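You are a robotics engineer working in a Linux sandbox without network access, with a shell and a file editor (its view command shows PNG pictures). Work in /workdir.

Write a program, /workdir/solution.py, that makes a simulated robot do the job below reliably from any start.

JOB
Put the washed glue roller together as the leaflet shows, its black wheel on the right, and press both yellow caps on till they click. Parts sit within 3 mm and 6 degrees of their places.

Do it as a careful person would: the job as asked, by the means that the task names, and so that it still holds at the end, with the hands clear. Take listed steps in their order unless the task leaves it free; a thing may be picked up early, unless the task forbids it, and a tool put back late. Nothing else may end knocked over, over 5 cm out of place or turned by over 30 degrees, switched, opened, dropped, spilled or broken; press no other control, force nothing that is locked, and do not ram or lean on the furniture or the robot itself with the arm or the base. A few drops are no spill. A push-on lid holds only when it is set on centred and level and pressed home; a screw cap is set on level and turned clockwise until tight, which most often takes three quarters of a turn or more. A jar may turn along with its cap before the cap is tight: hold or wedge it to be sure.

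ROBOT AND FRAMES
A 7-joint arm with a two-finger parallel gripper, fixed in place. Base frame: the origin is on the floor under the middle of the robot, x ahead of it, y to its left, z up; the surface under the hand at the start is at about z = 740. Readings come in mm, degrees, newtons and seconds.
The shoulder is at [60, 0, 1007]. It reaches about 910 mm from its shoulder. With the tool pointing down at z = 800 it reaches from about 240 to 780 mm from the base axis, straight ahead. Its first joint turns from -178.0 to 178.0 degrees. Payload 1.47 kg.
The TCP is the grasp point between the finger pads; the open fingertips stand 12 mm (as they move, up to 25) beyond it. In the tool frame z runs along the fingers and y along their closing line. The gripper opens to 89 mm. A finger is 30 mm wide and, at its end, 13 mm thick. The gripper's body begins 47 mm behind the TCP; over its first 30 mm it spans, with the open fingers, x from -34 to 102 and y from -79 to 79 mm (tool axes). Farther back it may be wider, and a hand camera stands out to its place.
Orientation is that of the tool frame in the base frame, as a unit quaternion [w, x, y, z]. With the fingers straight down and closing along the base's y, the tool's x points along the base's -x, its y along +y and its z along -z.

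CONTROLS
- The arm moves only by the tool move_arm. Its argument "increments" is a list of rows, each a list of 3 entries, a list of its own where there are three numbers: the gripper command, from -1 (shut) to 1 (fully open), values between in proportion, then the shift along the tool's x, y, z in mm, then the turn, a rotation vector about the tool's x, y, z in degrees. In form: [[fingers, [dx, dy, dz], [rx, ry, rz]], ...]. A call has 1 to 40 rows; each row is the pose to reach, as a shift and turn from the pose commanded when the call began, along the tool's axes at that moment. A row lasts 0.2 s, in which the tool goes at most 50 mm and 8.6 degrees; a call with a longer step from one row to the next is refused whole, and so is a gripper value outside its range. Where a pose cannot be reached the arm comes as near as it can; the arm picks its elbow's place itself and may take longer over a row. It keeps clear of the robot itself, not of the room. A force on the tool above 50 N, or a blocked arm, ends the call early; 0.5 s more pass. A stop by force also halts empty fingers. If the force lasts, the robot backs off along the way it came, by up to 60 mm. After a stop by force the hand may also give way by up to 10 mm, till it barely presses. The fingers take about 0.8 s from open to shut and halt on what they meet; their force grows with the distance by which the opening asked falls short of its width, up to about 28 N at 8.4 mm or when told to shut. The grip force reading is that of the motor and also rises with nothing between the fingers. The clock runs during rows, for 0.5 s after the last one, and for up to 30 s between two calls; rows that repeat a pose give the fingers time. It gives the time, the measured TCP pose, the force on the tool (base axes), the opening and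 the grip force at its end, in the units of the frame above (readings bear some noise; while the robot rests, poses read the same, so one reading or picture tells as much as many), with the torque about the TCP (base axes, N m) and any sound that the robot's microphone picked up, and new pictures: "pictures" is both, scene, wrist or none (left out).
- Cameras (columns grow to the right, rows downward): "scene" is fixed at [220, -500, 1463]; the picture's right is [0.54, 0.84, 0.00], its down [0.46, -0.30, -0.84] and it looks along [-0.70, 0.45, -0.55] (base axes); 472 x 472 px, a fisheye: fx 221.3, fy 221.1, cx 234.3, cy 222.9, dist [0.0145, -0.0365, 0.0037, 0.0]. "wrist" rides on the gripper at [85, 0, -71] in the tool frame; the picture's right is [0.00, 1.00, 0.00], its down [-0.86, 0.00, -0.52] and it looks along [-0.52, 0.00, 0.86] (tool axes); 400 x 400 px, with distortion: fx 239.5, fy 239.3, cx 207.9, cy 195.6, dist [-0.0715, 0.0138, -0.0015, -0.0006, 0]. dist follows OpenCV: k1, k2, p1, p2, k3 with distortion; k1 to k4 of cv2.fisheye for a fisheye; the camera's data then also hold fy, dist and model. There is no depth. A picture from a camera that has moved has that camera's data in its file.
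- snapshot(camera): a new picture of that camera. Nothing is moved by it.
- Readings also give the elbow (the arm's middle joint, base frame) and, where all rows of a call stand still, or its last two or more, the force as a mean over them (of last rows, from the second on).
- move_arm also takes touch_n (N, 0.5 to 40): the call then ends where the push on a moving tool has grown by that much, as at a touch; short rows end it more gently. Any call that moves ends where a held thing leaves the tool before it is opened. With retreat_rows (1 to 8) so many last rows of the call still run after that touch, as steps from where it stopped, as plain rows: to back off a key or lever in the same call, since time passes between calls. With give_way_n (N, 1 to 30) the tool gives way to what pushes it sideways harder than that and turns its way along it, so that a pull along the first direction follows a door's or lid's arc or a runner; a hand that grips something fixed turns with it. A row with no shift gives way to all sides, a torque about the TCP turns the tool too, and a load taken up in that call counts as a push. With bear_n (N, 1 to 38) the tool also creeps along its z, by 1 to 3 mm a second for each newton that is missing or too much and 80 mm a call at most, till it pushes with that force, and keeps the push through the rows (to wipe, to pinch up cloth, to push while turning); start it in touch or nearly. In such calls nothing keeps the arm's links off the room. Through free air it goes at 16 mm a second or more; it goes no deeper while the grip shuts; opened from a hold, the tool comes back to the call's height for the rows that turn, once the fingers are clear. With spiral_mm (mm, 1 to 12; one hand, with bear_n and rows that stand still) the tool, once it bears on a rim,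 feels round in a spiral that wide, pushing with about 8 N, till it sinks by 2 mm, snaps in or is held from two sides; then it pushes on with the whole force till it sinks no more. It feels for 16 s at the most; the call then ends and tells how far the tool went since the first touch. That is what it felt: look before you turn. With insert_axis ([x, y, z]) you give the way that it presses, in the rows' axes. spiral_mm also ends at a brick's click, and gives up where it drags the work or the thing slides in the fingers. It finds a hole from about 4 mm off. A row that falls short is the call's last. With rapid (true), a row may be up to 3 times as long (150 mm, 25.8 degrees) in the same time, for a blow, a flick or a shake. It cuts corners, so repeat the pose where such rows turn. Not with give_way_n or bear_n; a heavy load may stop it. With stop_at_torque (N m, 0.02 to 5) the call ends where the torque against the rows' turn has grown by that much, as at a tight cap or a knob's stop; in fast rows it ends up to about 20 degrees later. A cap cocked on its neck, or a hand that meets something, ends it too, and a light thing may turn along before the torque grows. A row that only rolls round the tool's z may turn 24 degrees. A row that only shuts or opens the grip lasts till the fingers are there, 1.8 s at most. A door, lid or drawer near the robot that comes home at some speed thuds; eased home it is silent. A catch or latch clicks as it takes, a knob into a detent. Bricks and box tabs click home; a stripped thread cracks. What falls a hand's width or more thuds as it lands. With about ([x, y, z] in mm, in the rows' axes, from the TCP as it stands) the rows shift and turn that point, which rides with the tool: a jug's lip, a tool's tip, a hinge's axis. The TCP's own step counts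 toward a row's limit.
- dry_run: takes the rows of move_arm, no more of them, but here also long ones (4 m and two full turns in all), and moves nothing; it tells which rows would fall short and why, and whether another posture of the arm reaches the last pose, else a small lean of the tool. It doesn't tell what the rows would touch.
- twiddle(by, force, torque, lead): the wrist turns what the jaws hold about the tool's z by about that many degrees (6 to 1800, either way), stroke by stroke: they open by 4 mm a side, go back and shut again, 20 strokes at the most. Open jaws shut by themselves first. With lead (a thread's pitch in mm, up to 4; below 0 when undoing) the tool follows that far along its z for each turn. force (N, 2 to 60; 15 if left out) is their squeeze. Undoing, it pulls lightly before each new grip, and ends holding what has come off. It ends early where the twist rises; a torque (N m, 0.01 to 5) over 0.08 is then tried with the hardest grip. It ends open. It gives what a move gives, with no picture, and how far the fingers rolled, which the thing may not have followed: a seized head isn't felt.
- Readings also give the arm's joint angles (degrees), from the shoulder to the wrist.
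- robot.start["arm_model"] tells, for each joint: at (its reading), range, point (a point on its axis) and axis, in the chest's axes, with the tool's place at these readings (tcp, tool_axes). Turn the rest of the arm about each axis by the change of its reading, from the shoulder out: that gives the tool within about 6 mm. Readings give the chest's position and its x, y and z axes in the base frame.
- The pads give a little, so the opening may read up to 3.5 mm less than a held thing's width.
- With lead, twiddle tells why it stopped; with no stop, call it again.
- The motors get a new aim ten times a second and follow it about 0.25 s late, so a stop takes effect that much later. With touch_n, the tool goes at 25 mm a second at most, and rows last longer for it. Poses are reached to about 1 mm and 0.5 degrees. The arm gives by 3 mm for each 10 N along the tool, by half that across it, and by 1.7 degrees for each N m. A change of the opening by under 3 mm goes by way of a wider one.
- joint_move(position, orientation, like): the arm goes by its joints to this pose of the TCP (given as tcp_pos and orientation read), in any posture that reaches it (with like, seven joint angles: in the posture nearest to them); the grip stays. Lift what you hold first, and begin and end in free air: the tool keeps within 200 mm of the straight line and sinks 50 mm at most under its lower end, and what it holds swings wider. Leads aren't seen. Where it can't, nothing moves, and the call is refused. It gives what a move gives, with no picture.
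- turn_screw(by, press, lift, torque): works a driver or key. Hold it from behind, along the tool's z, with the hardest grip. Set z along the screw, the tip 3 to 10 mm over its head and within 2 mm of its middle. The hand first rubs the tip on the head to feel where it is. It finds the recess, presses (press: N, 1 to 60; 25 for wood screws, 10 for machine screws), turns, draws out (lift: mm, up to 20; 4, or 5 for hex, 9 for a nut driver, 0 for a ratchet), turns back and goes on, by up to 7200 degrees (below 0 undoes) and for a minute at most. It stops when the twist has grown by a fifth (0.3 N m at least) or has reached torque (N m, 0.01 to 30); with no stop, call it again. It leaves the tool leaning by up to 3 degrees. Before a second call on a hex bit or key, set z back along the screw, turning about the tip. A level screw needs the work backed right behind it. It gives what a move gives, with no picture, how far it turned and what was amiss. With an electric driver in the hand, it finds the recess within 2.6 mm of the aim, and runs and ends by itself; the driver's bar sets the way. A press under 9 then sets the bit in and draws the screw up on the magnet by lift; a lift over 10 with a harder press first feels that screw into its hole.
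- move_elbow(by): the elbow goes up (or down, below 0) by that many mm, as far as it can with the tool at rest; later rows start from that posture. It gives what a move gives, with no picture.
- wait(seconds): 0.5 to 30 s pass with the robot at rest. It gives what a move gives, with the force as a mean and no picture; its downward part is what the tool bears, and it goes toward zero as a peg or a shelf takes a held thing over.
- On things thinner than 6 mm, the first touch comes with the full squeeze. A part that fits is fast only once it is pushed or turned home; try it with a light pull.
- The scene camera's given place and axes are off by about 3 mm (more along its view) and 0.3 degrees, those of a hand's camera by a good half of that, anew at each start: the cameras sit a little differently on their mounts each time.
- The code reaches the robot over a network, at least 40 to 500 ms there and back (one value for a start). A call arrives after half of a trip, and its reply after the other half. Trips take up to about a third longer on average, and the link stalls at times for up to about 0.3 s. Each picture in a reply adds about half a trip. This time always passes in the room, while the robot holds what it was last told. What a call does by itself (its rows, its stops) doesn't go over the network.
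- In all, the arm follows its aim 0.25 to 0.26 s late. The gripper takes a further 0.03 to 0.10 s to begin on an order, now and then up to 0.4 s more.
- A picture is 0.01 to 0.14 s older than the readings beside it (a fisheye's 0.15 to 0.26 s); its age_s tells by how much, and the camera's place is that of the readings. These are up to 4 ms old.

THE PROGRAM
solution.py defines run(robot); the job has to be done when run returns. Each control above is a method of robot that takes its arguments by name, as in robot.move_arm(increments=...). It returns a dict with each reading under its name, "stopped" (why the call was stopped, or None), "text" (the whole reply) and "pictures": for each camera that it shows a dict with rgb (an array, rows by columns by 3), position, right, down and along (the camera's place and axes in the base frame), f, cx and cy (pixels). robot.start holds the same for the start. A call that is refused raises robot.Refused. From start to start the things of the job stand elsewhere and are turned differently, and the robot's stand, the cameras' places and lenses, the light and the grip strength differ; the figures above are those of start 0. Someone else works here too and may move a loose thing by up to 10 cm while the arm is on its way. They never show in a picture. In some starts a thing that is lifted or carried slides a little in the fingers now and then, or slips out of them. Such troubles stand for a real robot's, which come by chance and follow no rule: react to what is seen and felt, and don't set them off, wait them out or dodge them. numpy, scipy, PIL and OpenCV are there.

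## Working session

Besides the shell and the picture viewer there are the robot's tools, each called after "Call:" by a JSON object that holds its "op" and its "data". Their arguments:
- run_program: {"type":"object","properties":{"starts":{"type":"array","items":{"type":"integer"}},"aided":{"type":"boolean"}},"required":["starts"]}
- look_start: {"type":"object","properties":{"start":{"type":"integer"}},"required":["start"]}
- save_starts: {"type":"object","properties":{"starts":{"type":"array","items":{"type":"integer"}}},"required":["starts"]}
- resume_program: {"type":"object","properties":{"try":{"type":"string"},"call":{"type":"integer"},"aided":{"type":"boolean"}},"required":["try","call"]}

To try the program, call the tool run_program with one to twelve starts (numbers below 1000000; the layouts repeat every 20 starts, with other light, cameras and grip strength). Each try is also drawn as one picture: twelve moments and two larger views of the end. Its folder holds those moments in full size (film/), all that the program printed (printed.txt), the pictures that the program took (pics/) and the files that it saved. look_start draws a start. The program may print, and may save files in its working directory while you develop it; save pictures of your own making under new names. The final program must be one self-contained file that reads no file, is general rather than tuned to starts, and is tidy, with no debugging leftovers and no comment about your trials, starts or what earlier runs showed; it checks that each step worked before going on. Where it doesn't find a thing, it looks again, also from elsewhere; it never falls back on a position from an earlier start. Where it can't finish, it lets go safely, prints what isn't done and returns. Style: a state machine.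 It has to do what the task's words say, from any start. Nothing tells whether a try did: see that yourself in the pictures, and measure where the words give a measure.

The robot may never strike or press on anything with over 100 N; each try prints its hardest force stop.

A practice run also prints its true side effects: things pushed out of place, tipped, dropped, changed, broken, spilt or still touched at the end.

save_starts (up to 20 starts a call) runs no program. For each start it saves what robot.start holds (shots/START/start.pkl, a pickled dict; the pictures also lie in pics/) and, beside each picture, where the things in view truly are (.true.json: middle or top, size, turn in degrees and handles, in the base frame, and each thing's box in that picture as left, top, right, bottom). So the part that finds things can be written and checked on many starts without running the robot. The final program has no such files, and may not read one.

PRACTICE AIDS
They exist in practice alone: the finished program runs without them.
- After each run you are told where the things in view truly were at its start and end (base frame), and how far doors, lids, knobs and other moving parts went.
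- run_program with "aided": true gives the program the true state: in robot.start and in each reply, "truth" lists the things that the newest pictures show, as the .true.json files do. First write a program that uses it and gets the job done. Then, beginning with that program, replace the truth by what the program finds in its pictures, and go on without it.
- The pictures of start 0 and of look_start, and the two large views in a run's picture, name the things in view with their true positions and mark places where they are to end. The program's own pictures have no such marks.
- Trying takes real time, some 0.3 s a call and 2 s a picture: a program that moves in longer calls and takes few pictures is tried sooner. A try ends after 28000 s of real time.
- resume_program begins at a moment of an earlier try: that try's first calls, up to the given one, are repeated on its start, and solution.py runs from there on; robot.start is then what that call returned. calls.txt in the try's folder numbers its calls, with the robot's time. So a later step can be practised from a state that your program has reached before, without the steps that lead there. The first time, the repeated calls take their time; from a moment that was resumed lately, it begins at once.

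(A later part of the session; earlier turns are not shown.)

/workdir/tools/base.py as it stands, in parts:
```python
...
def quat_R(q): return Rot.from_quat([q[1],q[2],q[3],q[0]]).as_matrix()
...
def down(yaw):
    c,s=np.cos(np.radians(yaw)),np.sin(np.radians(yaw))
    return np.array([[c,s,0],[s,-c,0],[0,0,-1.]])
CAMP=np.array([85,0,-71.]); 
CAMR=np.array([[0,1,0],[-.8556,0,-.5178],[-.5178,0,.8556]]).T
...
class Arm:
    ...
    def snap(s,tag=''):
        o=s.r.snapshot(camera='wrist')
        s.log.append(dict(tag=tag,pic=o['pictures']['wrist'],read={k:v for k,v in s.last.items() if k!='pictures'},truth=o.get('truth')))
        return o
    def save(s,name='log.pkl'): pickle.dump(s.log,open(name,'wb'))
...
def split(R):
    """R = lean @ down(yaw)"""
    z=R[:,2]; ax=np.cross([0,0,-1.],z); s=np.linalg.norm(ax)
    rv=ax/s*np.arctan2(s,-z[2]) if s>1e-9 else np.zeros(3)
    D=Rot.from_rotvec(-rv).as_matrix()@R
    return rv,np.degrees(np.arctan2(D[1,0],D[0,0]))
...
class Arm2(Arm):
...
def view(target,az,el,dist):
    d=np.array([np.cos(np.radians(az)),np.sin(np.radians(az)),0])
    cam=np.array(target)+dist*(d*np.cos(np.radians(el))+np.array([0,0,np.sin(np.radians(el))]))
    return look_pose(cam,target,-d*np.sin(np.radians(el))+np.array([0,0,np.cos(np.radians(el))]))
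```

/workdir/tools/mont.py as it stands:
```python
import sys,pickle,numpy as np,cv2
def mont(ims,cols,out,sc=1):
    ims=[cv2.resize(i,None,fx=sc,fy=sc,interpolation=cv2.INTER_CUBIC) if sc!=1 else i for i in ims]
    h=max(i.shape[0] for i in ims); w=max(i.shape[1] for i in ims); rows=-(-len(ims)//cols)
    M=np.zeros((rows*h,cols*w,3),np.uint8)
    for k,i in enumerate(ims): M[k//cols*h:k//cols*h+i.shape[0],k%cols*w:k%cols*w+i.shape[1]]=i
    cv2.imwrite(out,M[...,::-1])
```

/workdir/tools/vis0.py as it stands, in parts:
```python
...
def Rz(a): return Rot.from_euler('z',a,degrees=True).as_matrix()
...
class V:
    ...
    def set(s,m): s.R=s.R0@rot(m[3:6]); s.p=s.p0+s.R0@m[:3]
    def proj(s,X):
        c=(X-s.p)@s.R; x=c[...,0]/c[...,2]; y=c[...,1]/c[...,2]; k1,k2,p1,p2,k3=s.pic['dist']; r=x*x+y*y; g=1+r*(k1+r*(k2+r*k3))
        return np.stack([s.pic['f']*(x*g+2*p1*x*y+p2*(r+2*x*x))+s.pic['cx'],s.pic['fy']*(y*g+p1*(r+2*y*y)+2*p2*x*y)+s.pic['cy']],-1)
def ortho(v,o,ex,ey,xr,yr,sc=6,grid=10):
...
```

View /workdir/out/a.png

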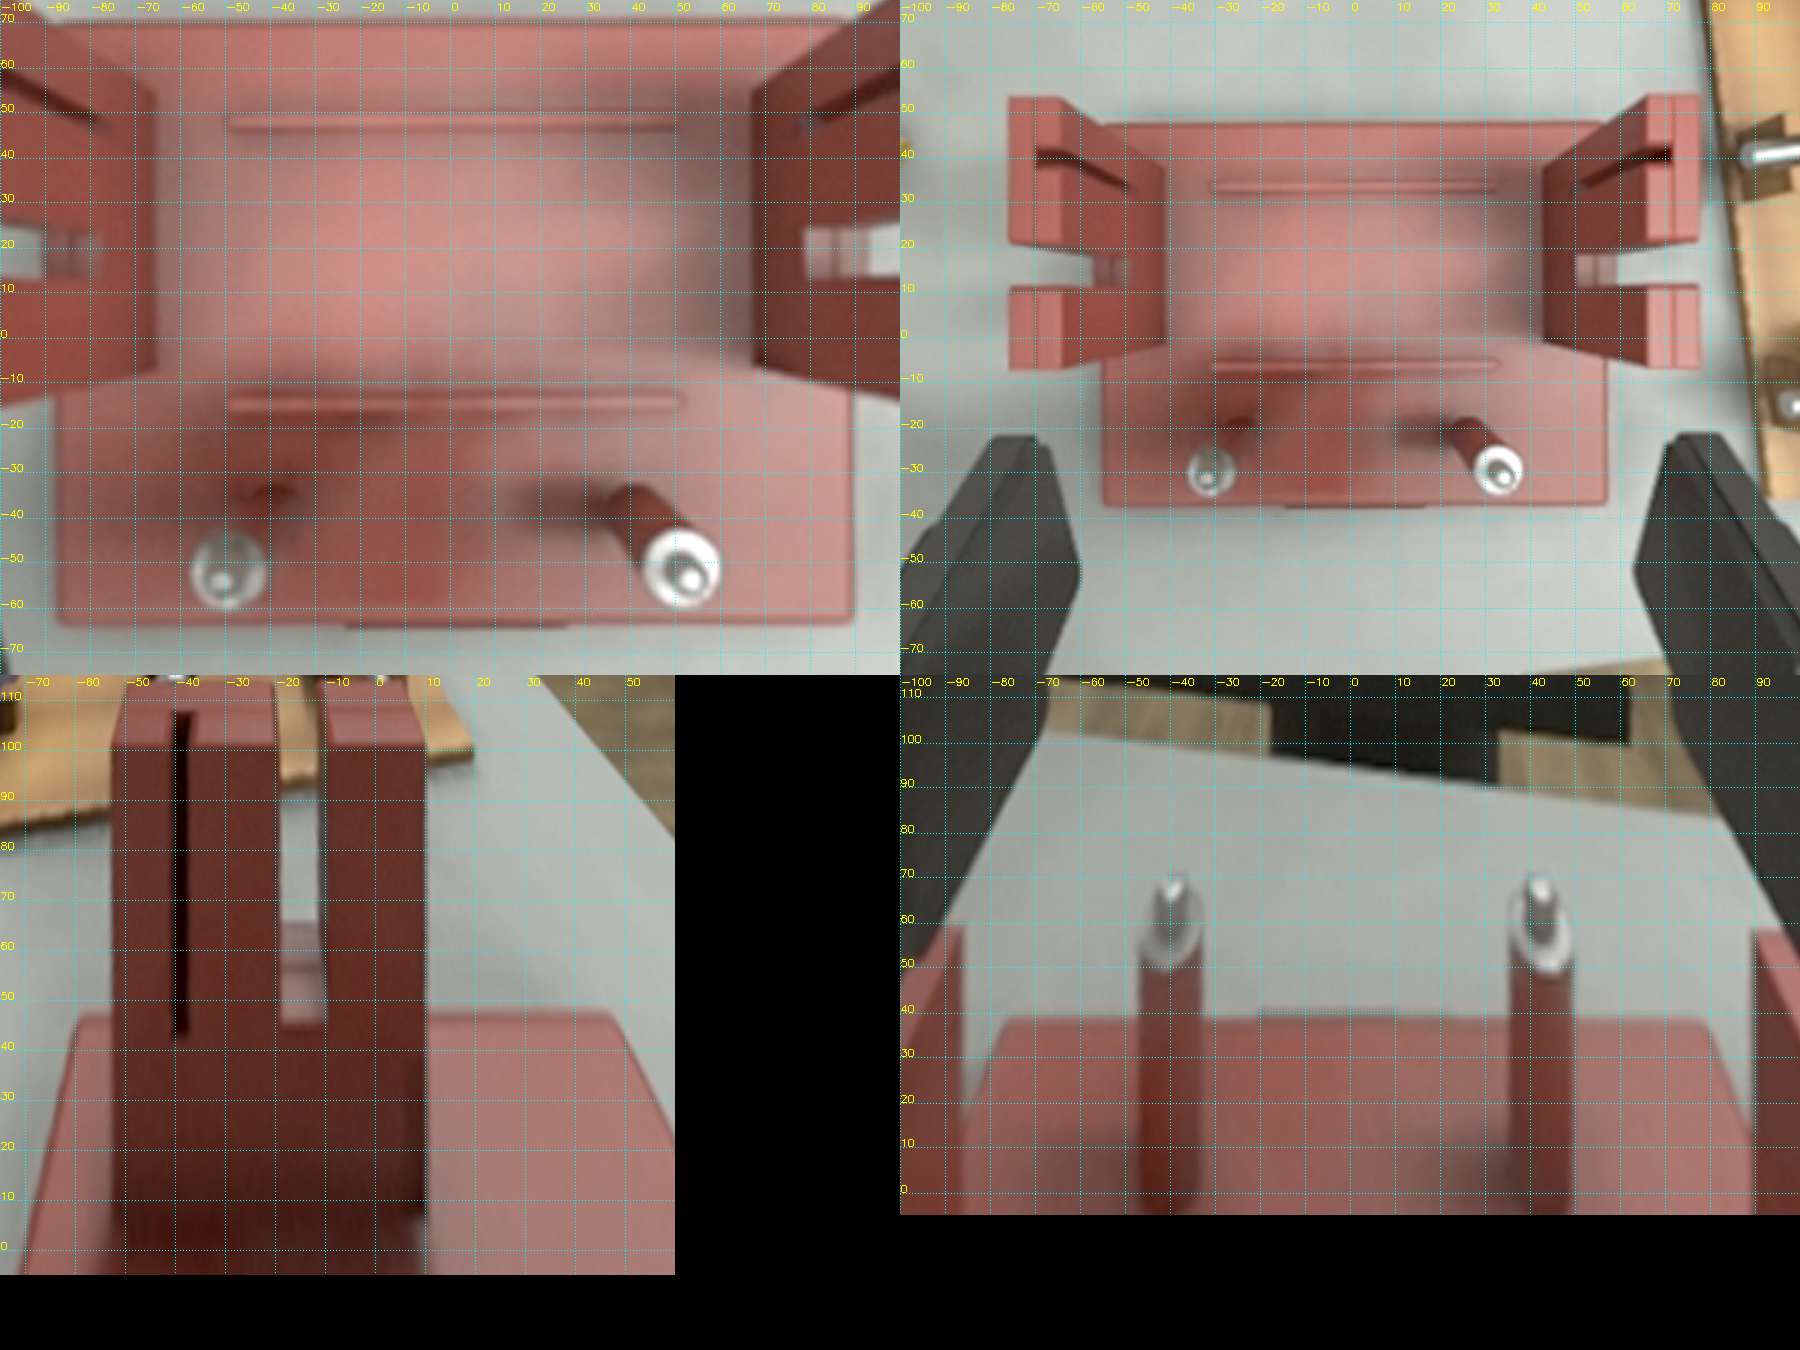

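```bash
cd /workdir; cat > tools/edge0.py <<'E'
from vis0 import *
from scipy.ndimage import map_coordinates
class Shape:
    def __init__(s): s.boxes=[];s.rods=[];s.P=[];s.T=[];s.sil=[]
    def box(s,lo,hi): s.boxes.append((np.minimum(lo,hi),np.maximum(lo,hi)))
    def line(s,a,b,sp=3.,trim=1.2):
        a=np.array(a,float);b=np.array(b,float);L=np.linalg.norm(b-a);t=(b-a)/L;trim=min(trim,L*.4)
        n=max(1,int((L-2*trim)/sp+0.537)); d=trim+(L-2*trim)*(np.arange(n)+.5)/n
        s.P.append(a+d[:,None]*t);s.T.append(np.tile(t,(n,1)))
    def loop(s,pts,**k):
        for i in range(len(pts)): s.line(pts[i-1],pts[i],**k)
    def ring(s,c,ax,r,n=16):
        a=np.arange(n)*2*np.pi/n;e=np.eye(3);u,v=e[(ax+1)%3],e[(ax+2)%3]
        s.P.append(np.array(c)+r*(np.cos(a)[:,None]*u+np.sin(a)[:,None]*v));s.T.append(-np.sin(a)[:,None]*u+np.cos(a)[:,None]*v)
    def rod(s,c,ax,lo,hi,r,sil=True):
        s.rods.append((np.array(c,float),ax,min(lo,hi),max(lo,hi),r))
        if sil: s.sil.append(s.rods[-1])
    def outline(s,eye):
        P,T=list(s.P),list(s.T)
        for c,ax,lo,hi,r in s.sil:
            e=np.eye(3)[ax];d=eye-c;d[ax]=0;D=np.linalg.norm(d);d/=D;w=np.cross(e,d);k=min(r/D,.99)
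            n=max(1,int((hi-lo-2)/3+.537));h=lo+1+(hi-lo-2)*(np.arange(n)+.5)/n
            for g in(1,-1):
                q=c+r*(d*k+g*w*np.sqrt(1-k*k));q=np.tile(q,(n,1));q[:,ax]=h;P.append(q);T.append(np.tile(e,(n,1)))
        return np.concatenate(P),np.concatenate(T)
    def hides(s,eye,P,m=.25):
        d=P-eye;d=np.where(abs(d)<1e-9,1e-9,d);hid=np.zeros(len(P),bool)
        for lo,hi in s.boxes:
            a=(lo+m-eye)/d;b=(hi-m-eye)/d;t0=np.minimum(a,b).max(1);t1=np.maximum(a,b).min(1);hid|=(t0<t1)&(t0<1)&(t1>0)
        for c,ax,lo,hi,r in s.rods:
            o=[i for i in range(3) if i!=ax];e=(eye-c)[o];q=d[:,o];A=(q*q).sum(1);B=q@e;D=B*B-A*(e@e-(r-m)**2);sq=np.sqrt(np.maximum(D,0))
            a=(lo+m-eye[ax])/d[:,ax];b=(hi-m-eye[ax])/d[:,ax]
            t0=np.maximum((-B-sq)/A,np.minimum(a,b));t1=np.minimum((-B+sq)/A,np.maximum(a,b));hid|=(D>0)&(t0<t1)&(t0<1)&(t1>0)
        return hid
FM=np.zeros((400,400),np.uint8)
cv2.fillPoly(FM,[np.array([[0,318],[40,292],[82,226],[113,226],[128,278],[95,352],[310,352],[288,278],[302,226],[334,226],[376,292],[400,305],[400,400],[0,400]])],1)
def search(v,uv,nr,rng,gam=1.):
    if not hasattr(v,'F'): v.F=cv2.GaussianBlur((255*(v.rgb/255.)**gam).astype(np.float32),(0,0),.6)
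    s=np.arange(-rng-1,rng+1.01,.5);tn=np.c_[-nr[:,1],nr[:,0]];pr=0
    for k in(-1,0,1):
        q=((uv+k*tn)[:,None]+s[None,:,None]*nr[:,None]).astype(np.float32)
        pr=pr+cv2.remap(v.F,q[...,0],q[...,1],cv2.INTER_CUBIC,borderMode=cv2.BORDER_REPLICATE)/3
    g=np.linalg.norm(pr[:,2:]-pr[:,:-2],axis=2);s=s[1:-1]
    pk=(g[:,1:-1]>=g[:,:-2])&(g[:,1:-1]>g[:,2:]);sc=np.where(pk,g[:,1:-1]*np.exp(-.5*(s[1:-1]/(.7*rng))**2),0)
    i=sc.argmax(1)+1;r=np.arange(len(i));a,b,c=g[r,i-1],g[r,i],g[r,i+1]
    off=s[i]+.25*(a-c)/np.minimum(a-2*b+c,-1e-6)
    return off,np.where(sc.max(1)>0,b,0)
def bundle(views,build,x0,free,prior={},rngs=(5,4,3,2,2,1.5,1.5,1.5),verbose=True,mask=FM,occ=None):
    """build(x)->(shape,R,t,mount)"""
    x=dict(x0)
    def pts(x,v,b=None):
        sh,R,t,m=b or build(x); v.set(m); eye=R.T@(v.p-t);P,T=sh.outline(eye);return sh,R,t,eye,P,T
    for rng in rngs:
        b0=build(x);bs=[build({**x,k:x[k]+1e-3}) for k in free];J=[];r=[];w=[];per=[]
        for v in views:
            sh,R,t,eye,P,T=pts(x,v,b0);W=P@R.T+t;uv=v.proj(W);tn=v.proj(W+.2*T@R.T)-uv;ln=np.linalg.norm(tn,axis=1);tn/=ln[:,None]+1e-9
            ok=~sh.hides(eye,P)&(uv>5).all(1)&(uv<394).all(1)&(ln>.06)&((W-v.p)@v.R[:,2]>30)
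            if occ: ok&=~occ(v.p,W)
            ok[ok]&=mask[uv[ok,1].astype(int),uv[ok,0].astype(int)]==0
            if ok.sum()<3: per.append(0); v.dbg=(uv[ok],uv[ok],np.zeros(ok.sum())); continue
            nr=np.c_[tn[:,1],-tn[:,0]][ok];off,g=search(v,uv[ok],nr,rng)
            Jv=[]
            for b in bs:
                _,R2,t2,_,P2,_=pts(x,v,b);Jv.append(((v.proj(P2@R2.T+t2)-uv)[ok]*nr).sum(1)/1e-3 if len(P2)==len(P) else np.zeros(ok.sum()))
            v.set(b0[3]);wv=np.clip((g-3)/12,0,1)/(1+(off/(.3*rng))**2)**2
            J.append(np.array(Jv).T);r.append(off);w.append(wv);v.dbg=(uv[ok],uv[ok]+nr*off[:,None],wv);per.append(np.sqrt((wv*off**2).sum()/wv.sum()))
        J=np.concatenate(J);r=np.concatenate(r);w=np.concatenate(w)/.5**2
        pw=np.array([1/prior.get(k,20)**2 for k in free]);H=J.T@(J*w[:,None])+np.diag(pw)
        d=np.linalg.solve(H,J.T@(w*r)-pw*np.array([x[k]-x0[k] for k in free]))
        for k,e in zip(free,d): x[k]+=e
    if verbose: print('rms',np.array(per)); print(' '.join(f'{k}={x[k]:.2f}({e:.2f})' for k,e in zip(free,np.sqrt(np.diag(np.linalg.inv(H))))))
    return x
def draw(v,sc=3,pad=15):
    uv,m,w=v.dbg
    im=cv2.resize(v.rgb,None,fx=sc,fy=sc,interpolation=cv2.INTER_CUBIC)
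    for a,b,c in zip(uv,m,w): cv2.circle(im,tuple(np.round((a+.5)*sc-.5).astype(int)),1,(0,255,0) if c>.3 else (255,0,255),-1)
    if len(uv)==0: return im[:10,:10]
    lo=np.maximum(uv.min(0)-pad,0).astype(int)*sc;hi=(uv.max(0)+pad).astype(int)*sc
    return im[lo[1]:hi[1],lo[0]:hi[0]]
MK=['m0','m1','m2','m3','m4','m5']
def mount(x): return np.array([x[k] for k in MK])
E
cat > tools/fitframe.py <<'E'
import sys;sys.path.insert(0,'tools')
from mont import *;from edge0 import *
L=pickle.load(open('runs/004_start5/log.pkl','rb'));Vs=[V(l['pic']) for l in L]
def build(x):
    globals().update(x);s=Shape()
    s.box([-bx,by0,0],[bx,by1,bh])
    s.loop([[-bx,by0,bh],[bx,by0,bh],[bx,by1,bh],[-bx,by1,bh]],trim=4)
    s.loop([[-bx,by0,bl],[bx,by0,bl],[bx,by1,bl],[-bx,by1,bl]],trim=4)
    for g in(1,-1):
        i,o,mm=g*ci,g*co,g*cm
        s.box([i,c0,0],[o,s0,H]);s.box([i,c0,0],[o,c1,gz]);s.box([i,c0,0],[o,g0,sz]);s.box([i,s1,0],[o,g0,H]);s.box([i,g1,0],[o,c1,H]);s.box([mm,s1,0],[o,c1,H])
        s.loop([[i,c0,H],[o,c0,H],[o,s0,H],[i,s0,H]],sp=2)
        s.loop([[i,s1,H],[o,s1,H],[o,c1,H],[i,c1,H],[i,g1,H],[mm,g1,H],[mm,g0,H],[i,g0,H]],sp=2)
        for xx in(i,o):
            for y,z in((c0,bh),(c1,bh),(s0,sz),(s1,sz)): s.line([xx,y,z],[xx,y,H])
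            s.line([xx,s0,sz],[xx,s1,sz],sp=2)
        for y in(g0,g1): s.line([i,y,gz],[i,y,H])
        s.line([i,g0,gz],[i,g1,gz],sp=1);s.line([i,c0,bh],[i,c1,bh])
        c=[g*px,py,0];s.rod(c,2,bh,pz,pr);s.ring([g*px,py,pz],2,pr);s.rod(c,2,pz,qz,qr)
    return s,Rz(yaw),np.array([X,Y,Z]),mount(x)
x=dict(X=389,Y=-26,Z=740,yaw=-97,bx=90,by0=-67.5,by1=68.5,bh=10,bl=0,ci=66,co=78,cm=72,c0=-9.5,c1=51.5,s0=10,s1=19,g0=36.5,g1=41,H=106,sz=48,gz=45,px=40,py=-41,pz=61,pr=7,qz=69,qr=2.5,**{k:0 for k in MK})
x=bundle(Vs[:31],build,x,['X','Y','yaw']+MK,rngs=(6,5,4,3,3))
x=bundle(Vs[:31],build,x,[k for k in x if k not in('Z','by1','qz')],rngs=(4,3,3,2,2,1.5,1.5,1.5))
pickle.dump(x,open('out/framefit.pkl','wb'))
mont([draw(Vs[k],2) for k in (0,3,9,14,16,19)],3,'out/a.png')
for v in Vs[:31:2]:
    y=bundle([v],build,x,['X','Y','Z','yaw'],rngs=(2,1.5,1.5),verbose=False); print(np.array([y[k]-x[k] for k in['X','Y','Z','yaw']]),end=' ')
E
time python3 tools/fitframe.py
```

```text
rms [0.47 0.54 0.66 0.56 0.55 0.59 0.47 0.49 0.64 0.4  0.76 0.53 0.55 0.68 0.71 0.49 0.55 0.54 0.45 0.93 0.58 0.52 0.55 0.46 0.49 0.93 0.43 0.61 0.54 0.54 0.5 ]
X=387.95(0.01) Y=-25.84(0.01) yaw=-97.01(0.01) m0=-0.51(0.02) m1=1.19(0.03) m2=-0.48(0.02) m3=-0.31(0.01) m4=0.01(0.01) m5=0.18(0.01)
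rms [0.18 0.28 0.37 0.37 0.35 0.35 0.36 0.27 0.52 0.23 0.33 0.23 0.33 0.28 0.46 0.23 0.34 0.34 0.29 0.38 0.35 0.31 0.26 0.27 0.24 0.3  0.26 0.25 0.28 0.26 0.31]
X=388.22(0.02) Y=-25.95(0.01) yaw=-97.09(0.01) bx=89.74(0.02) by0=-67.83(0.04) bh=10.71(0.06) bl=4.70(0.16) ci=66.21(0.01) co=77.99(0.02) cm=71.98(0.10) c0=-9.92(0.03) c1=51.70(0.03) s0=9.46(0.03) s1=18.63(0.03) g0=36.61(0.04) g1=40.19(0.04) H=105.84(0.04) sz=51.48(0.14) gz=47.40(0.37) px=40.07(0.02) py=-41.99(0.03) pz=63.87(0.09) pr=6.69(0.02) qr=3.28(0.07) m0=-0.42(0.03) m1=1.62(0.04) m2=-0.97(0.04) m3=-0.37(0.01) m4=-0.03(0.01) m5=0.25(0.01)
[-0.01  0.02  0.19  0.  ] [ 0.58  0.67  0.54 -0.19] [ 0.68 -0.15  0.16 -0.01] [ 0.32 -0.46 -0.23 -0.09] [-0.76  0.81  0.34 -0.03] [ 0.52 -0.34 -1.2   0.04] [ 0.39  1.17 -0.18  0.07] [0.84 0.39 0.01 0.04] [-0.26  0.72 -0.28  0.19] [0.02 0.3  0.45 0.06] [-0.58  0.38 -0.68  0.09] [-0.05  0.56  0.34 -0.01] [-0.23 -0.01 -0.12 -0.09] [-0.17  0.06  0.25 -0.17] [ 0.01  0.96 -0.73 -0.13] [0.57 0.28 0.23 0.14] 
real	0m23.028s
user	0m21.809s
sys	0m0.456s
```

View /workdir/out/a.png

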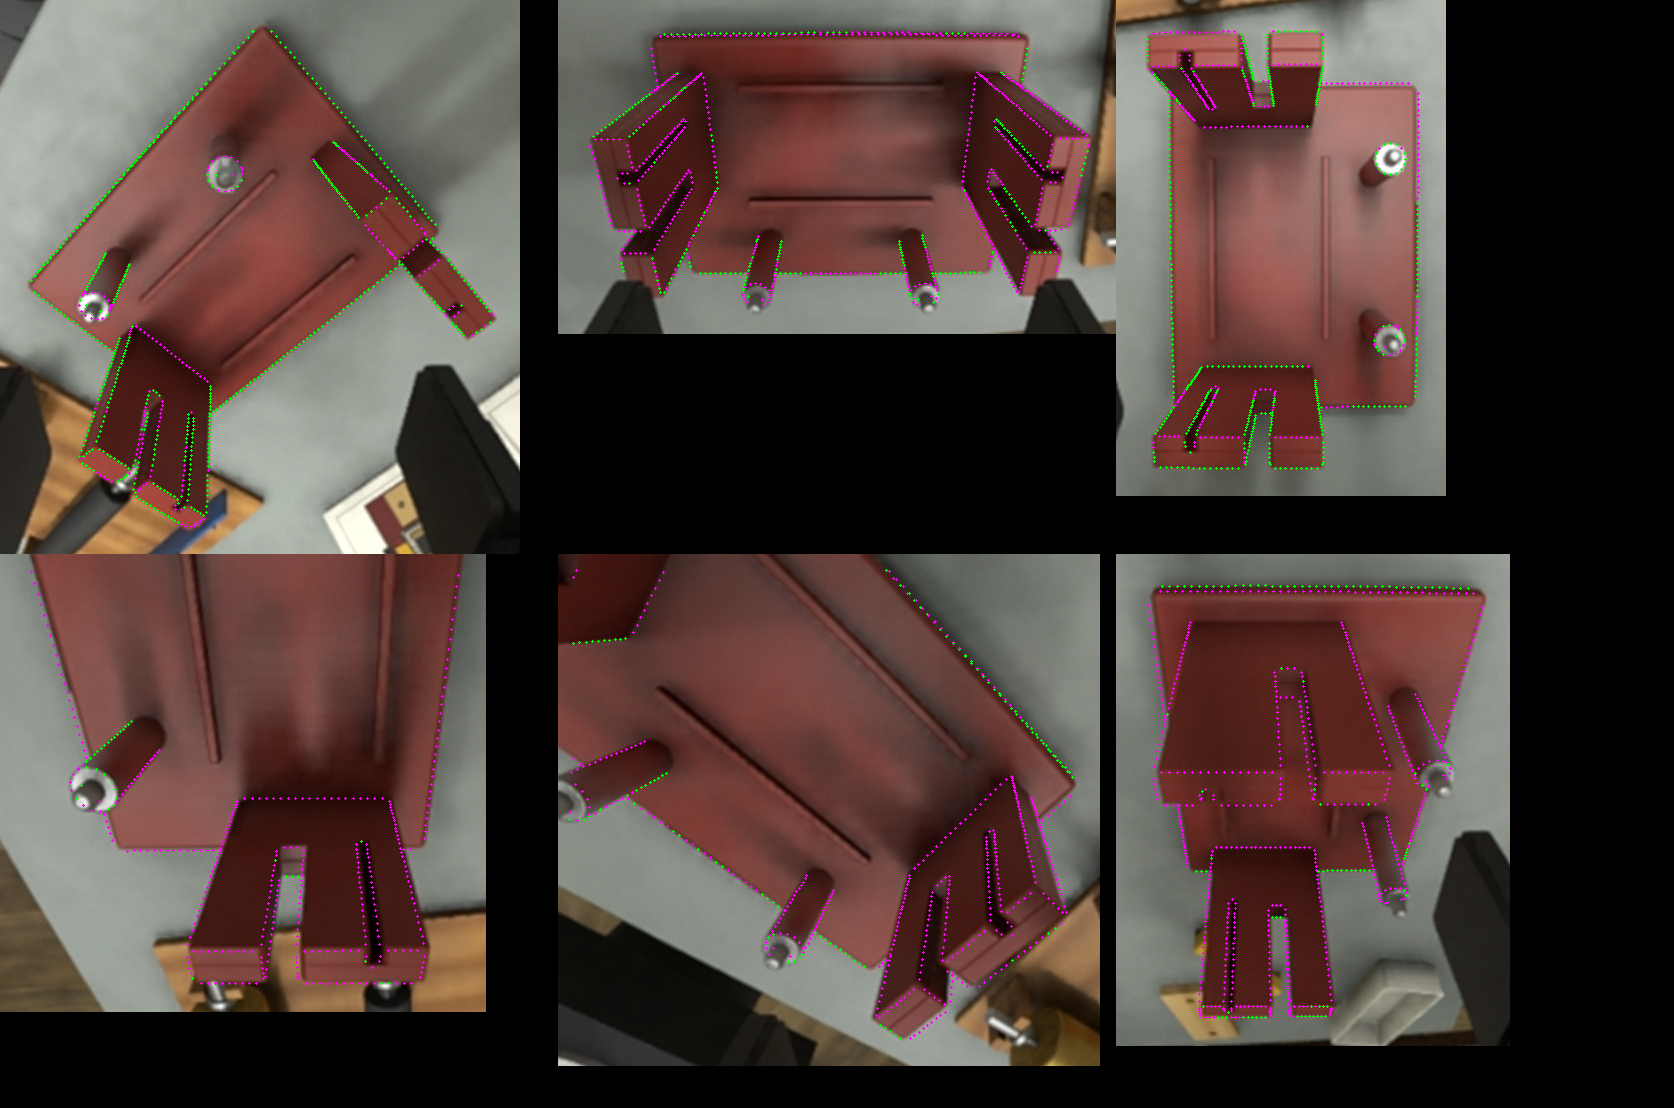

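```bash
cd /workdir; cat > tools/fitframe2.py <<'E'
exec(open('tools/fitframe.py').read().split('x=dict(X')[0])
from base import view,quat_R,CAMP,CAMR
x=pickle.load(open('out/framefit.pkl','rb'));m=mount(x)
Ws=[V(l['pic']) for l in L[:31]]
for v in Ws: v.set(m);v.R0,v.p0=v.R,v.p
for k in MK:x[k]=0
for it in range(3):
    for v in Ws:
        y=bundle([v],build,x,MK,rngs=(3,2,2,1.5,1.5) if it==0 else (1.5,1.5),verbose=False); v.set(mount(y));v.R0,v.p0=v.R,v.p
    x=bundle(Ws,build,x,[k for k in x if k not in['Z','by1','qz','X','Y','yaw','co']+MK],rngs=(2,1.5,1.5),verbose=it==2)
pickle.dump((x,[(v.R0,v.p0) for v in Ws]),open('out/framefit2.pkl','wb'))
F=np.array([389,-26,793.]); Rf=Rz(-97)
res=[]
for l,v in zip(L,Ws):
    tag,az,el=l['tag'].split();az=int(az);el=int(el)
    t,d={'frame':(F,215),'frametop':(F,220),'cheek1':(F+Rf@[73,25,40],135),'cheek-1':(F+Rf@[-73,25,40],135)}[tag]
    cp,cR=view(t,az,el,d)
    Rc=v.R0@rot(m[3:]).T;pc=v.p0-Rc@m[:3];Rt=Rc@CAMR.T;pt=pc-Rt@[85.3,0,-70.8]
    g=V(l['pic']);Rg=g.R0@CAMR.T;pg=g.p0-Rg@[85.3,0,-70.8]
    rv=lambda R:Rot.from_matrix(R@Rt.T).as_rotvec(degrees=True)
    res.append(np.r_[pg-pt,rv(Rg),l['read']['tcp_pos']-pt,rv(quat_R(l['read']['orientation'])),cp-pt,rv(cR)])
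res=np.array(res);print(res[:10]);print(res.mean(0));print(res.std(0));print(np.diag(np.corrcoef(res.T),6))
E
time python3 tools/fitframe2.py
```

```text
rms [0.16 0.18 0.21 0.2  0.17 0.19 0.16 0.21 0.14 0.16 0.16 0.13 0.13 0.19 0.17 0.19 0.2  0.19 0.18 0.16 0.17 0.21 0.18 0.16 0.17 0.2  0.19 0.2  0.16 0.19 0.19]
bx=89.75(0.02) by0=-67.86(0.02) bh=10.56(0.03) bl=4.95(0.12) ci=66.17(0.01) cm=72.01(0.06) c0=-9.95(0.01) c1=51.85(0.01) s0=9.28(0.02) s1=18.58(0.02) g0=36.70(0.02) g1=40.22(0.02) H=105.83(0.02) sz=51.91(0.11) gz=47.88(0.30) px=39.99(0.02) py=-42.06(0.02) pz=65.48(0.05) pr=6.76(0.01) qr=3.43(0.04)
[[-0.01  0.31  0.08 -0.13 -0.02 -0.05 -1.21  0.37 -0.23 -0.08 -0.    0.03  3.68  0.43 -0.11 -0.21 -0.33  0.24]
 [ 0.47  0.09 -0.45  0.03  0.08  0.07 -1.08 -0.65  0.06 -0.01  0.09 -0.03  0.86  0.11 -0.61  0.24 -0.11 -0.22]
 [-0.08  0.28  0.77  0.2  -0.35 -0.11 -0.62 -0.99  0.92  0.28 -0.29  0.01 -0.76 -1.27 -0.06  0.11 -0.5   0.04]
 [ 0.01 -0.47  0.1   0.01 -0.03  0.06 -1.13  0.2  -0.68  0.05  0.01  0.12 -0.17  0.16 -0.86  0.08 -0.19 -0.  ]
 [ 0.38 -0.42  0.24  0.08 -0.21 -0.05 -0.74  0.4   0.8   0.15 -0.22  0.16  1.18  0.54 -0.67  0.09 -0.06 -0.1 ]
 [-0.6   1.43  0.41  0.06 -0.14 -0.04 -1.29  0.53 -0.84  0.11 -0.09 -0.04 -0.03  0.97 -1.62  0.01 -0.05  0.02]
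 [ 0.21 -0.52 -0.33  0.03 -0.05 -0.1   0.54  0.11  0.1   0.13 -0.09 -0.17  0.87  1.49 -1.28  0.19  0.08 -0.24]
 [-0.04 -0.21 -0.97  0.03 -0.07 -0.1   0.17 -0.31 -0.42 -0.04 -0.07 -0.02  1.35  0.11 -2.    0.11  0.01 -0.09]
 [-1.18  0.6   0.49  0.12 -0.18 -0.01  0.39  0.79 -0.48  0.06 -0.14 -0.04 -0.06 -0.36 -0.85 -0.06 -0.16 -0.01]
 [ 0.09 -0.23 -0.62  0.26 -0.07  0.02 -0.19 -0.08 -0.46  0.25  0.02  0.02  0.7  -0.3  -0.73  0.21  0.09  0.04]]
[-0.03  0.14 -0.08  0.04 -0.03 -0.01 -0.01  0.14 -0.17  0.05 -0.02  0.    0.83  0.04 -0.7   0.03 -0.04 -0.04]
[0.55 0.6  0.66 0.12 0.15 0.1  0.66 0.66 0.52 0.14 0.17 0.14 0.86 0.7  0.57 0.2  0.2  0.17]
[0.05 0.15 0.06 0.85 0.92 0.8  0.13 0.25 0.34 0.62 0.77 0.57]
real	0m28.877s
user	0m25.776s
sys	0m0.420s
```

```bash
cd /workdir; cat > tools/fitparts.py <<'E'
import sys;sys.path.insert(0,'tools')
from mont import *;from edge0 import *
from base import quat_R,CAMR
L=pickle.load(open('runs/004_start5/log.pkl','rb'));Vs=[V(l['pic']) for l in L]
m=mount(pickle.load(open('out/framefit.pkl','rb')))
for v,l in zip(Vs,L):
    Rt=v.R0@CAMR.T; v.p0=(v.p0+l['read']['tcp_pos']+Rt@[85.3,0,-70.8])/2; v.set(m); v.R0,v.p0=v.R,v.p
Z6={k:0 for k in MK}
def rect(s,a,b,z,**k): s.loop([[-a,-b,z],[a,-b,z],[a,b,z],[-a,b,z]],**k)
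def pose(x): return Rz(x['yaw']),np.array([x['X'],x['Y'],x['Z']]),mount(x)
def roller(x):
    globals().update(x);s=Shape();O=[0,0,0]
    s.rod(O,0,-bl,bl,br);s.rod(O,0,-a0,-cx-cw,ar);s.rod(O,0,cx+cw,a1,ar);s.rod(O,0,-a0,a1,ar,False)
    s.ring([-a0,0,0],0,ar,8)
    for g in(1,-1):
        s.ring([g*bl,0,0],0,br-.7,32);s.rod(O,0,g*cx-cw,g*cx+cw,cr,False);s.ring([g*(cx+cw),0,0],0,cr,12);s.ring([g*(cx-cw),0,0],0,cr,12)
    if 'wr' in x: s.rod(O,0,w0,w1,wr);s.ring([w0,0,0],0,wr,32);s.ring([w1,0,0],0,wr,32)
    else: s.ring([a1,0,0],0,ar,8)
    return s,*pose(x)
def wiper(x):
    globals().update(x);s=Shape();s.box([-l,-t,0],[l,t,h]);s.box([-tw,-t2,0],[tw,t2,H])
    for g in(1,-1):
        s.line([-l,g*t,0],[l,g*t,0])
        for k in(1,-1):
            s.line([k*l,g*t,0],[k*l,g*t,h],sp=2);s.line([k*l,g*t,h],[k*tw,g*t,h]);s.line([k*tw,g*t2,h],[k*tw,g*t2,H-3],sp=2)
        s.line([-tw+3,g*t2,H],[tw-3,g*t2,H],sp=2)
    return s,*pose(x)
def block(x):
    globals().update(x);s=Shape();s.box([-a,-b,0],[a,b,H]);rect(s,a,b,H,sp=2,trim=2);rect(s,a,b,0,sp=2,trim=2)
    for i in(1,-1):
        for j in(1,-1): s.line([i*a,j*b,0],[i*a,j*b,H],sp=2)
        if 'hx' in x: s.ring([i*hx,hy,H],2,hr)
    return s,*pose(x)
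def trough(x):
    globals().update(x);s=Shape()
    for g in(1,-1): s.box([-a,g*b,0],[a,g*(b-w),H]);s.box([g*a,-b,0],[g*(a-w),b,H])
    s.box([-a,-b,0],[a,b,3]);rect(s,a,b,H,trim=7);rect(s,a-w,b-w,H,trim=5);rect(s,a,b,lo,trim=7)
    return s,*pose(x)
def go(ids,build,x,fixed):
    vs=[Vs[i] for i in ids];x.update(Z6);sv=[(v.R0,v.p0) for v in vs]
    x=bundle(vs,build,x,['X','Y','yaw'],rngs=(5,4,3),verbose=False)
    fr=[k for k in x if k not in MK+fixed]
    x=bundle(vs,build,x,fr,rngs=(5,4,4,3,3,2),verbose=False)
    for it in range(3):
        for v in vs:
            y=bundle([v],build,x,MK[:3],prior={k:.4 for k in MK},rngs=(2,1.5),verbose=False); v.set(mount(y));v.R0,v.p0=v.R,v.p
        x=bundle(vs,build,x,fr,rngs=(2,1.5),verbose=it==2)
    out=[draw(v,3) for v in vs[:2]]
    for v,a in zip(vs,sv): v.R0,v.p0=a
    return out
o=[]
o+=go([55,56,57,58,59,60,50,49],roller,dict(X=344,Y=-240,Z=778,yaw=-90,bl=54,br=20,a0=82,a1=86,ar=4,cx=61,cw=2,cr=7,w0=86,w1=100,wr=21),['a1'])
o+=go([49,50,51,52,53,54,43,44],roller,dict(X=424,Y=-240,Z=774,yaw=-90,bl=54,br=12,a0=82,a1=82,ar=4,cx=61,cw=2,cr=7),[])
o+=go([43,45,44,46,47,48,49,50,52],wiper,dict(X=498,Y=-240,Z=748,yaw=-90,l=71.5,t=1.5,t2=1.5,h=24,tw=17,H=52),['Z'])
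o+=go([31,33,32,34],block,dict(X=439,Y=217,Z=740,yaw=-69,a=10,b=14,H=20),['Z'])
o+=go([36,37,35,38,41],block,dict(X=530,Y=215,Z=740,yaw=-87,a=56,b=24,H=10,hx=40,hy=0,hr=4),['Z'])
o+=go([39,40,41,42],trough,dict(X=336,Y=273,Z=740,yaw=69,a=64,b=28,H=28,w=3,lo=2),['Z'])
mont([cv2.resize(i,None,fx=min(1,600/max(i.shape)),fy=min(1,600/max(i.shape)),interpolation=cv2.INTER_AREA)[:400] for i in o],3,'out/a.png')
E
time python3 tools/fitparts.py
```

```text
rms [0.17 0.21 0.17 0.19 0.17 0.21 0.17 0.21]
X=344.11(0.02) Y=-239.37(0.06) Z=778.04(0.03) yaw=-90.10(0.02) bl=53.22(0.07) br=19.83(0.02) a0=81.13(0.17) ar=3.92(0.05) cx=61.40(0.08) cw=2.03(0.07) cr=6.79(0.10) w0=86.14(0.07) w1=99.56(0.08) wr=20.58(0.04)
rms [0.17 0.21 0.16 0.16 0.17 0.18 0.19 0.11]
X=423.83(0.02) Y=-239.94(0.03) Z=774.19(0.03) yaw=-90.03(0.02) bl=52.76(0.04) br=11.80(0.02) a0=81.71(0.18) a1=81.46(0.10) ar=3.94(0.04) cx=61.97(0.05) cw=2.15(0.05) cr=6.43(0.07)
rms [0.14 0.13 0.27 0.19 0.19 0.17 0.19 0.18 0.19]
X=497.98(0.01) Y=-239.64(0.02) yaw=-90.04(0.02) l=70.99(0.04) t=1.47(0.01) t2=1.49(0.02) h=22.64(0.04) tw=15.81(0.03) H=52.62(0.05)
rms [0.19 0.2  0.18 0.19]
X=438.97(0.04) Y=216.16(0.03) yaw=-68.68(0.22) a=9.51(0.03) b=13.64(0.04) H=18.89(0.08)Traceback (most recent call last):
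  File "/workdir/tools/fitparts.py", line 56, in <module>
    o+=go([36,37,35,38,41],block,dict(X=530,Y=215,Z=740,yaw=-87,a=56,b=24,H=10,hx=40,hy=0,hr=4),['Z'])
       ~~^^^^^^^^^^^^^^^^^^^^^^^^^^^^^^^^^^^^^^^^^^^^^^^^^^^^^^^^^^^^^^^^^^^^^^^^^^^^^^^^^^^^^^^^^^^^^
  File "/workdir/tools/fitparts.py", line 46, in go
    y=bundle([v],build,x,MK[:3],prior={k:.4 for k in MK},rngs=(2,1.5),verbose=False); v.set(mount(y));v.R0,v.p0=v.R,v.p
  File "/workdir/tools/edge0.py", line 67, in bundle
    J=np.concatenate(J);r=np.concatenate(r);w=np.concatenate(w)/.5**2
ValueError: need at least one array to concatenate

real	0m10.561s
user	0m8.656s
sys	0m0.630s
```

View /workdir/out/a.png

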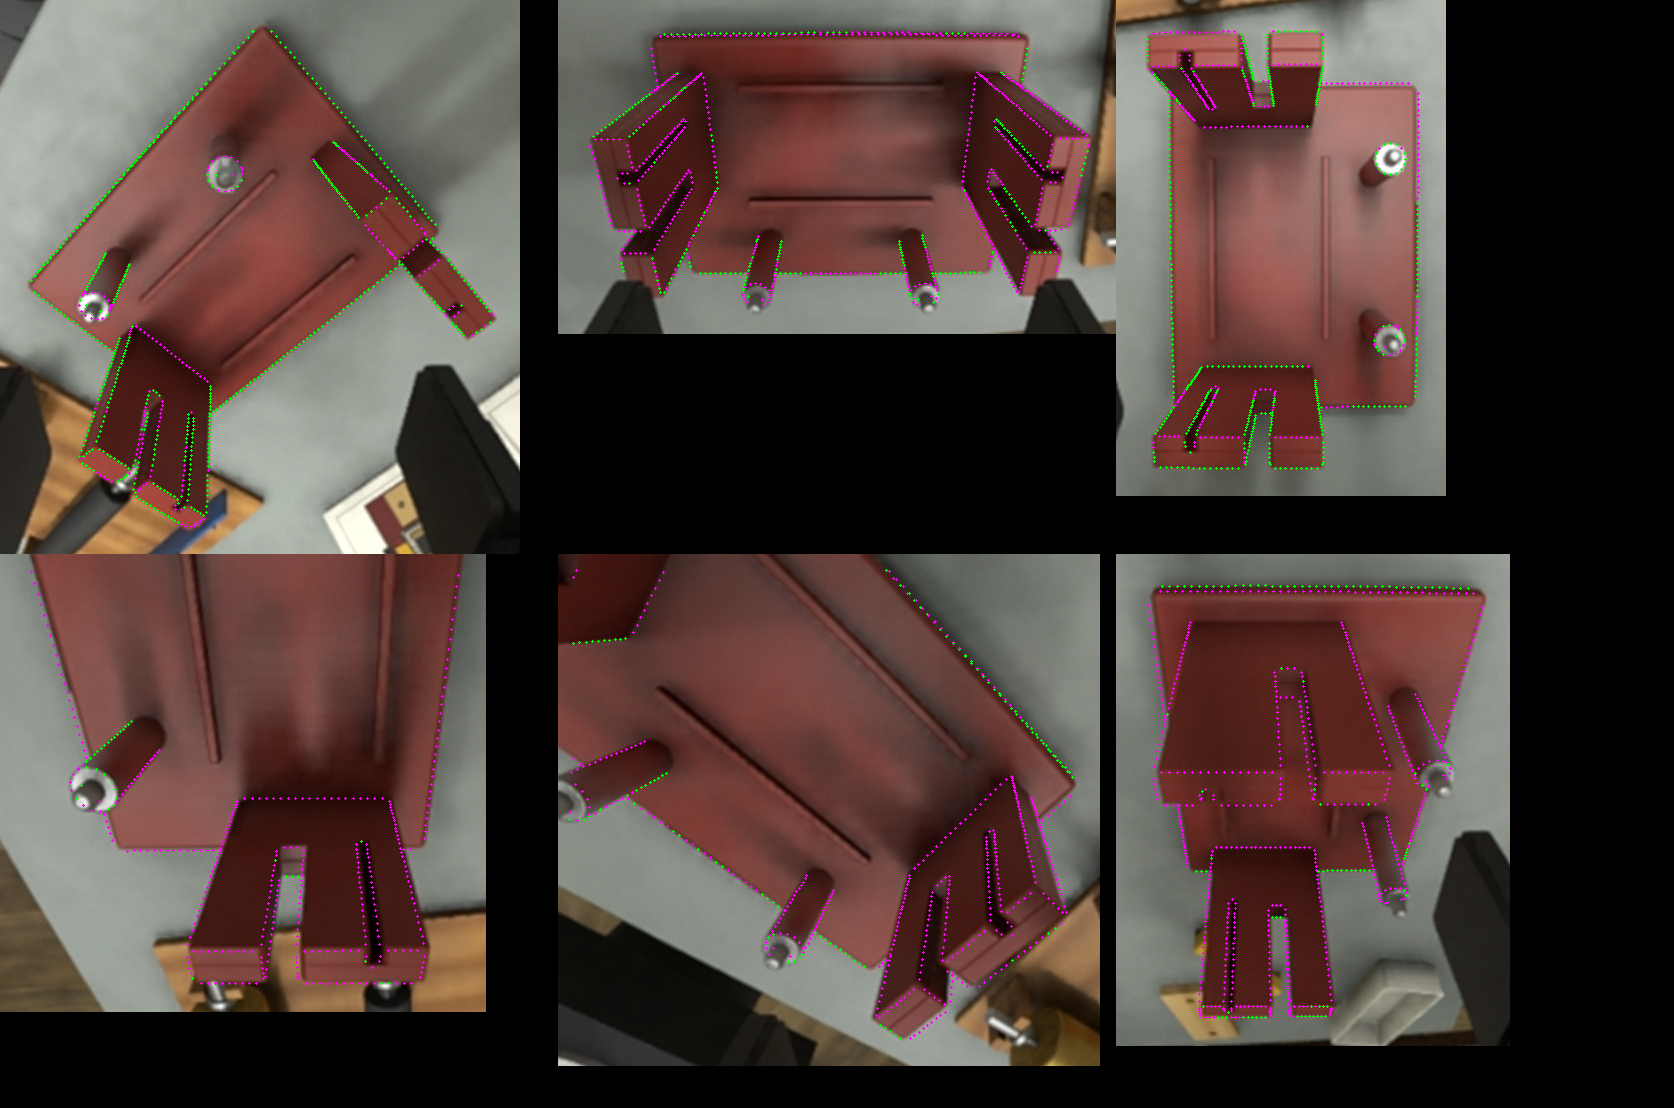

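```bash
cd /workdir; sed -i 's/\[36,37,35,38,41\]/[36,37,35,38]/' tools/fitparts.py; cat >> tools/fitparts.py <<'E'
x,ps=pickle.load(open('out/framefit2.pkl','rb'))
for v,(R,p) in zip(Vs,ps): v.R0,v.p0=R,p; v.set(np.zeros(6))
Rf=Rz(x['yaw']);o=np.array([x['X'],x['Y'],740]);ex,ey,ez=Rf.T;o=o+ey*13.93
Rc=Rz(-68.7);c=np.array([439,216.2,740]);cx_,cy_,_=Rc.T
for v in Vs[31:]: v.set(np.zeros(6))
mont([ortho(Vs[33],c+cy_*14,cx_,ez,(-20,20),(-10,30),12,5),
 ortho(Vs[19],o+ex*40-ey*56,ey,ez,(-20,20),(50,90),12,5),
 ortho(Vs[15],o+ez*106,ey,ex,(-5,35),(50,90),12,5),
 ortho(Vs[10],o+ez*12,ex,ey,(20,70),(-50,45),5,5),
 ortho(Vs[56],[344,-240,776],[0,-1,0],[1,0,0],(20,100),(-40,40),6,10),
 ortho(Vs[44],[498,-240,760],[0,-1,0],[1,0,0],(10,90),(-40,40),6,10)],3,'out/b.png')
E
python3 tools/fitparts.py | tail -4
```

```text
rms [0.15 0.15 0.13 0.14]
X=530.43(0.02) Y=215.17(0.06) yaw=-87.39(0.03) a=56.16(0.06) b=23.89(0.02) H=9.33(0.04) hx=40.18(0.07) hy=-0.03(0.06) hr=4.09(0.04)
rms [0.17 0.21 0.2  0.16]
X=335.61(0.02) Y=273.41(0.03) yaw=68.74(0.03) a=63.46(0.03) b=27.60(0.02) H=27.38(0.03) w=2.31(0.03) lo=2.59(0.15)
```

View /workdir/out/b.png

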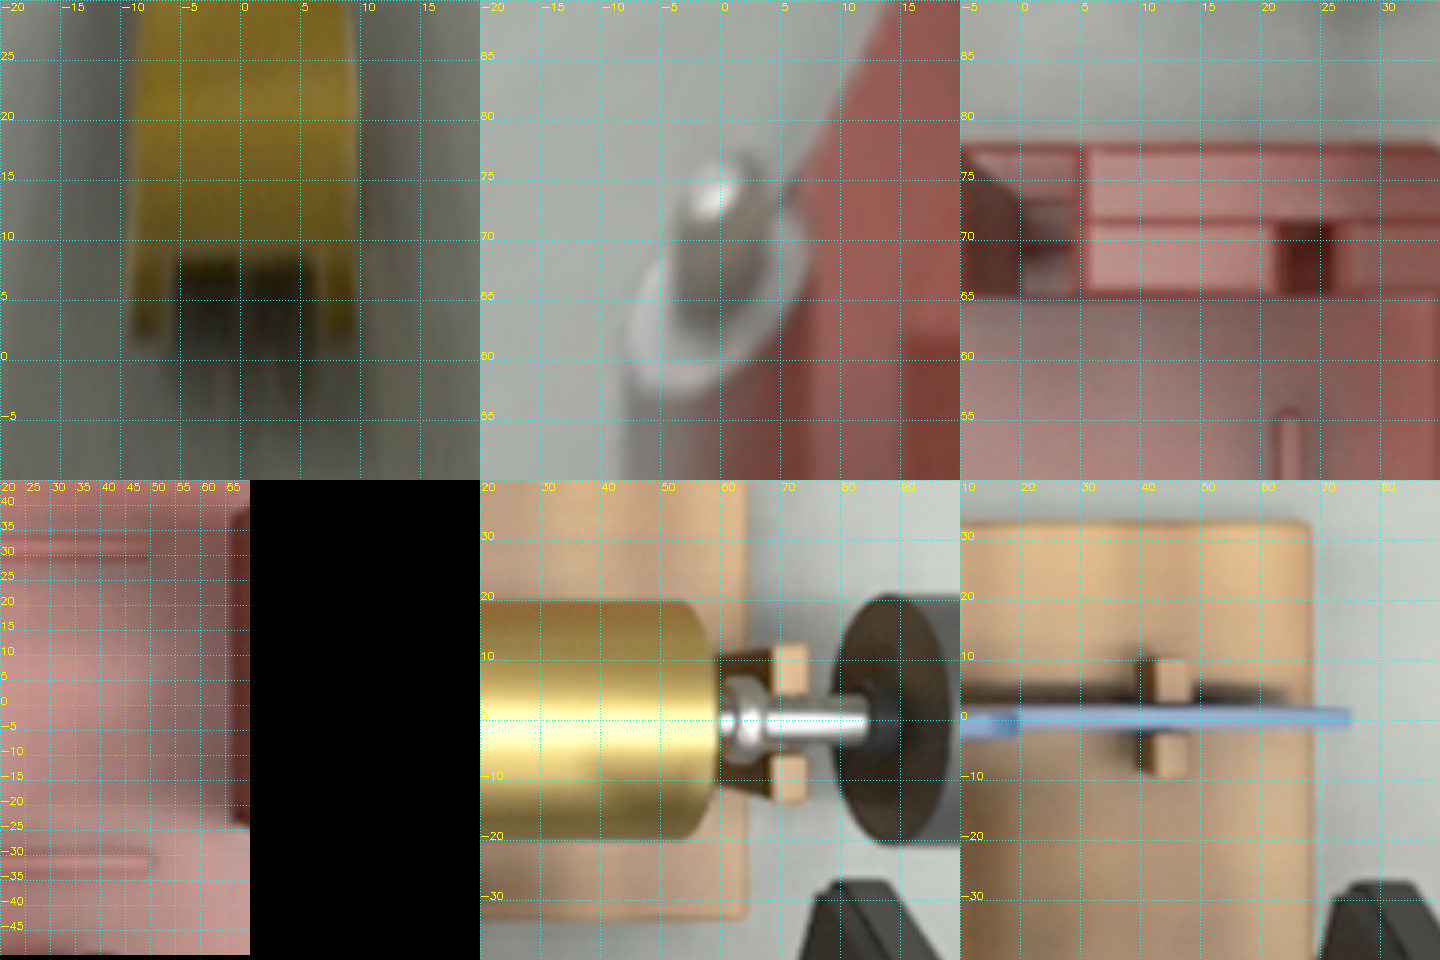

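```bash
cd /workdir; cat > tools/ex3.py <<'E'
def run(robot):
    A=Arm2(robot)
    def show(tag):
        o=A.last; print(tag,o['t'],o['tcp_pos'],o['wrist_force'],o['wrist_torque'],o['gripper_width'],o['grasp_force'],o['stopped'],{k:v for k,v in o.items() if k not in('pictures','text','truth','t','tcp_pos','wrist_force','wrist_torque','gripper_width','grasp_force','stopped','orientation','joint angles','elbow','chest position','chest axes')})
    A.go([420,-60,1000],down(90))
    A.go([360,150,900],down(90))
    for g in (1,.6,.3,0,-.3,-.55,-.8,-1):
        A.go([360,150,790],down(90),g=g,hold=4); show(f'g {g}'); A.snap(f'g {g}')
        A.go([360,150,772],down(90))
        o=A.go([360,150,745],down(90),step=1.5,touch_n=3); show('touch'); 
        if g==1: print(o['text'])
        A.last=robot.wait(seconds=1); show('wait'); A.snap('down')
        A.last=robot.move_arm(increments=[[g,[0,0,-10],[0,0,0]]]*2); show('up10'); A.cp=A.p; A.snap('up')
    A.go([360,150,920],down(90),g=1)
    Rf=Rz(-97); F=np.array([388.2,-26,740.])+Rf@[0,14,0]
    p=F+Rf@[0,24,185];R=down(83)
    A.go(p,R,g=-.9,hold=2); A.snap('m0')
    for d,r in [([0,0,0],0),([.3,0,0],0),([.6,0,0],0),([1.2,0,0],0),([.9,0,0],0),([0,0,0],0),([0,.3,0],0),([0,.6,0],0),([0,1.2,0],0),([0,.9,0],0),([0,0,0],0),([0,0,0],.2),([0,0,0],.4),([0,0,0],.2),([0,0,0],0),([0,0,-5],0),([0,0,-10],0),([0,0,-20],0),([0,0,-10],0),([0,0,0],0),([40,0,40],0),([0,0,0],0),([-40,0,40],0),([0,0,0],0),([0,40,40],20),([0,0,0],0)]:
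        A.go(p+d,Rz(r)@R,hold=1); A.snap('m'); A.log[-1]['cmd']=(A.cp,A.cR)
    A.save()
E
cat tools/base.py tools/ex3.py > solution.py
```

```text
(no output)
```

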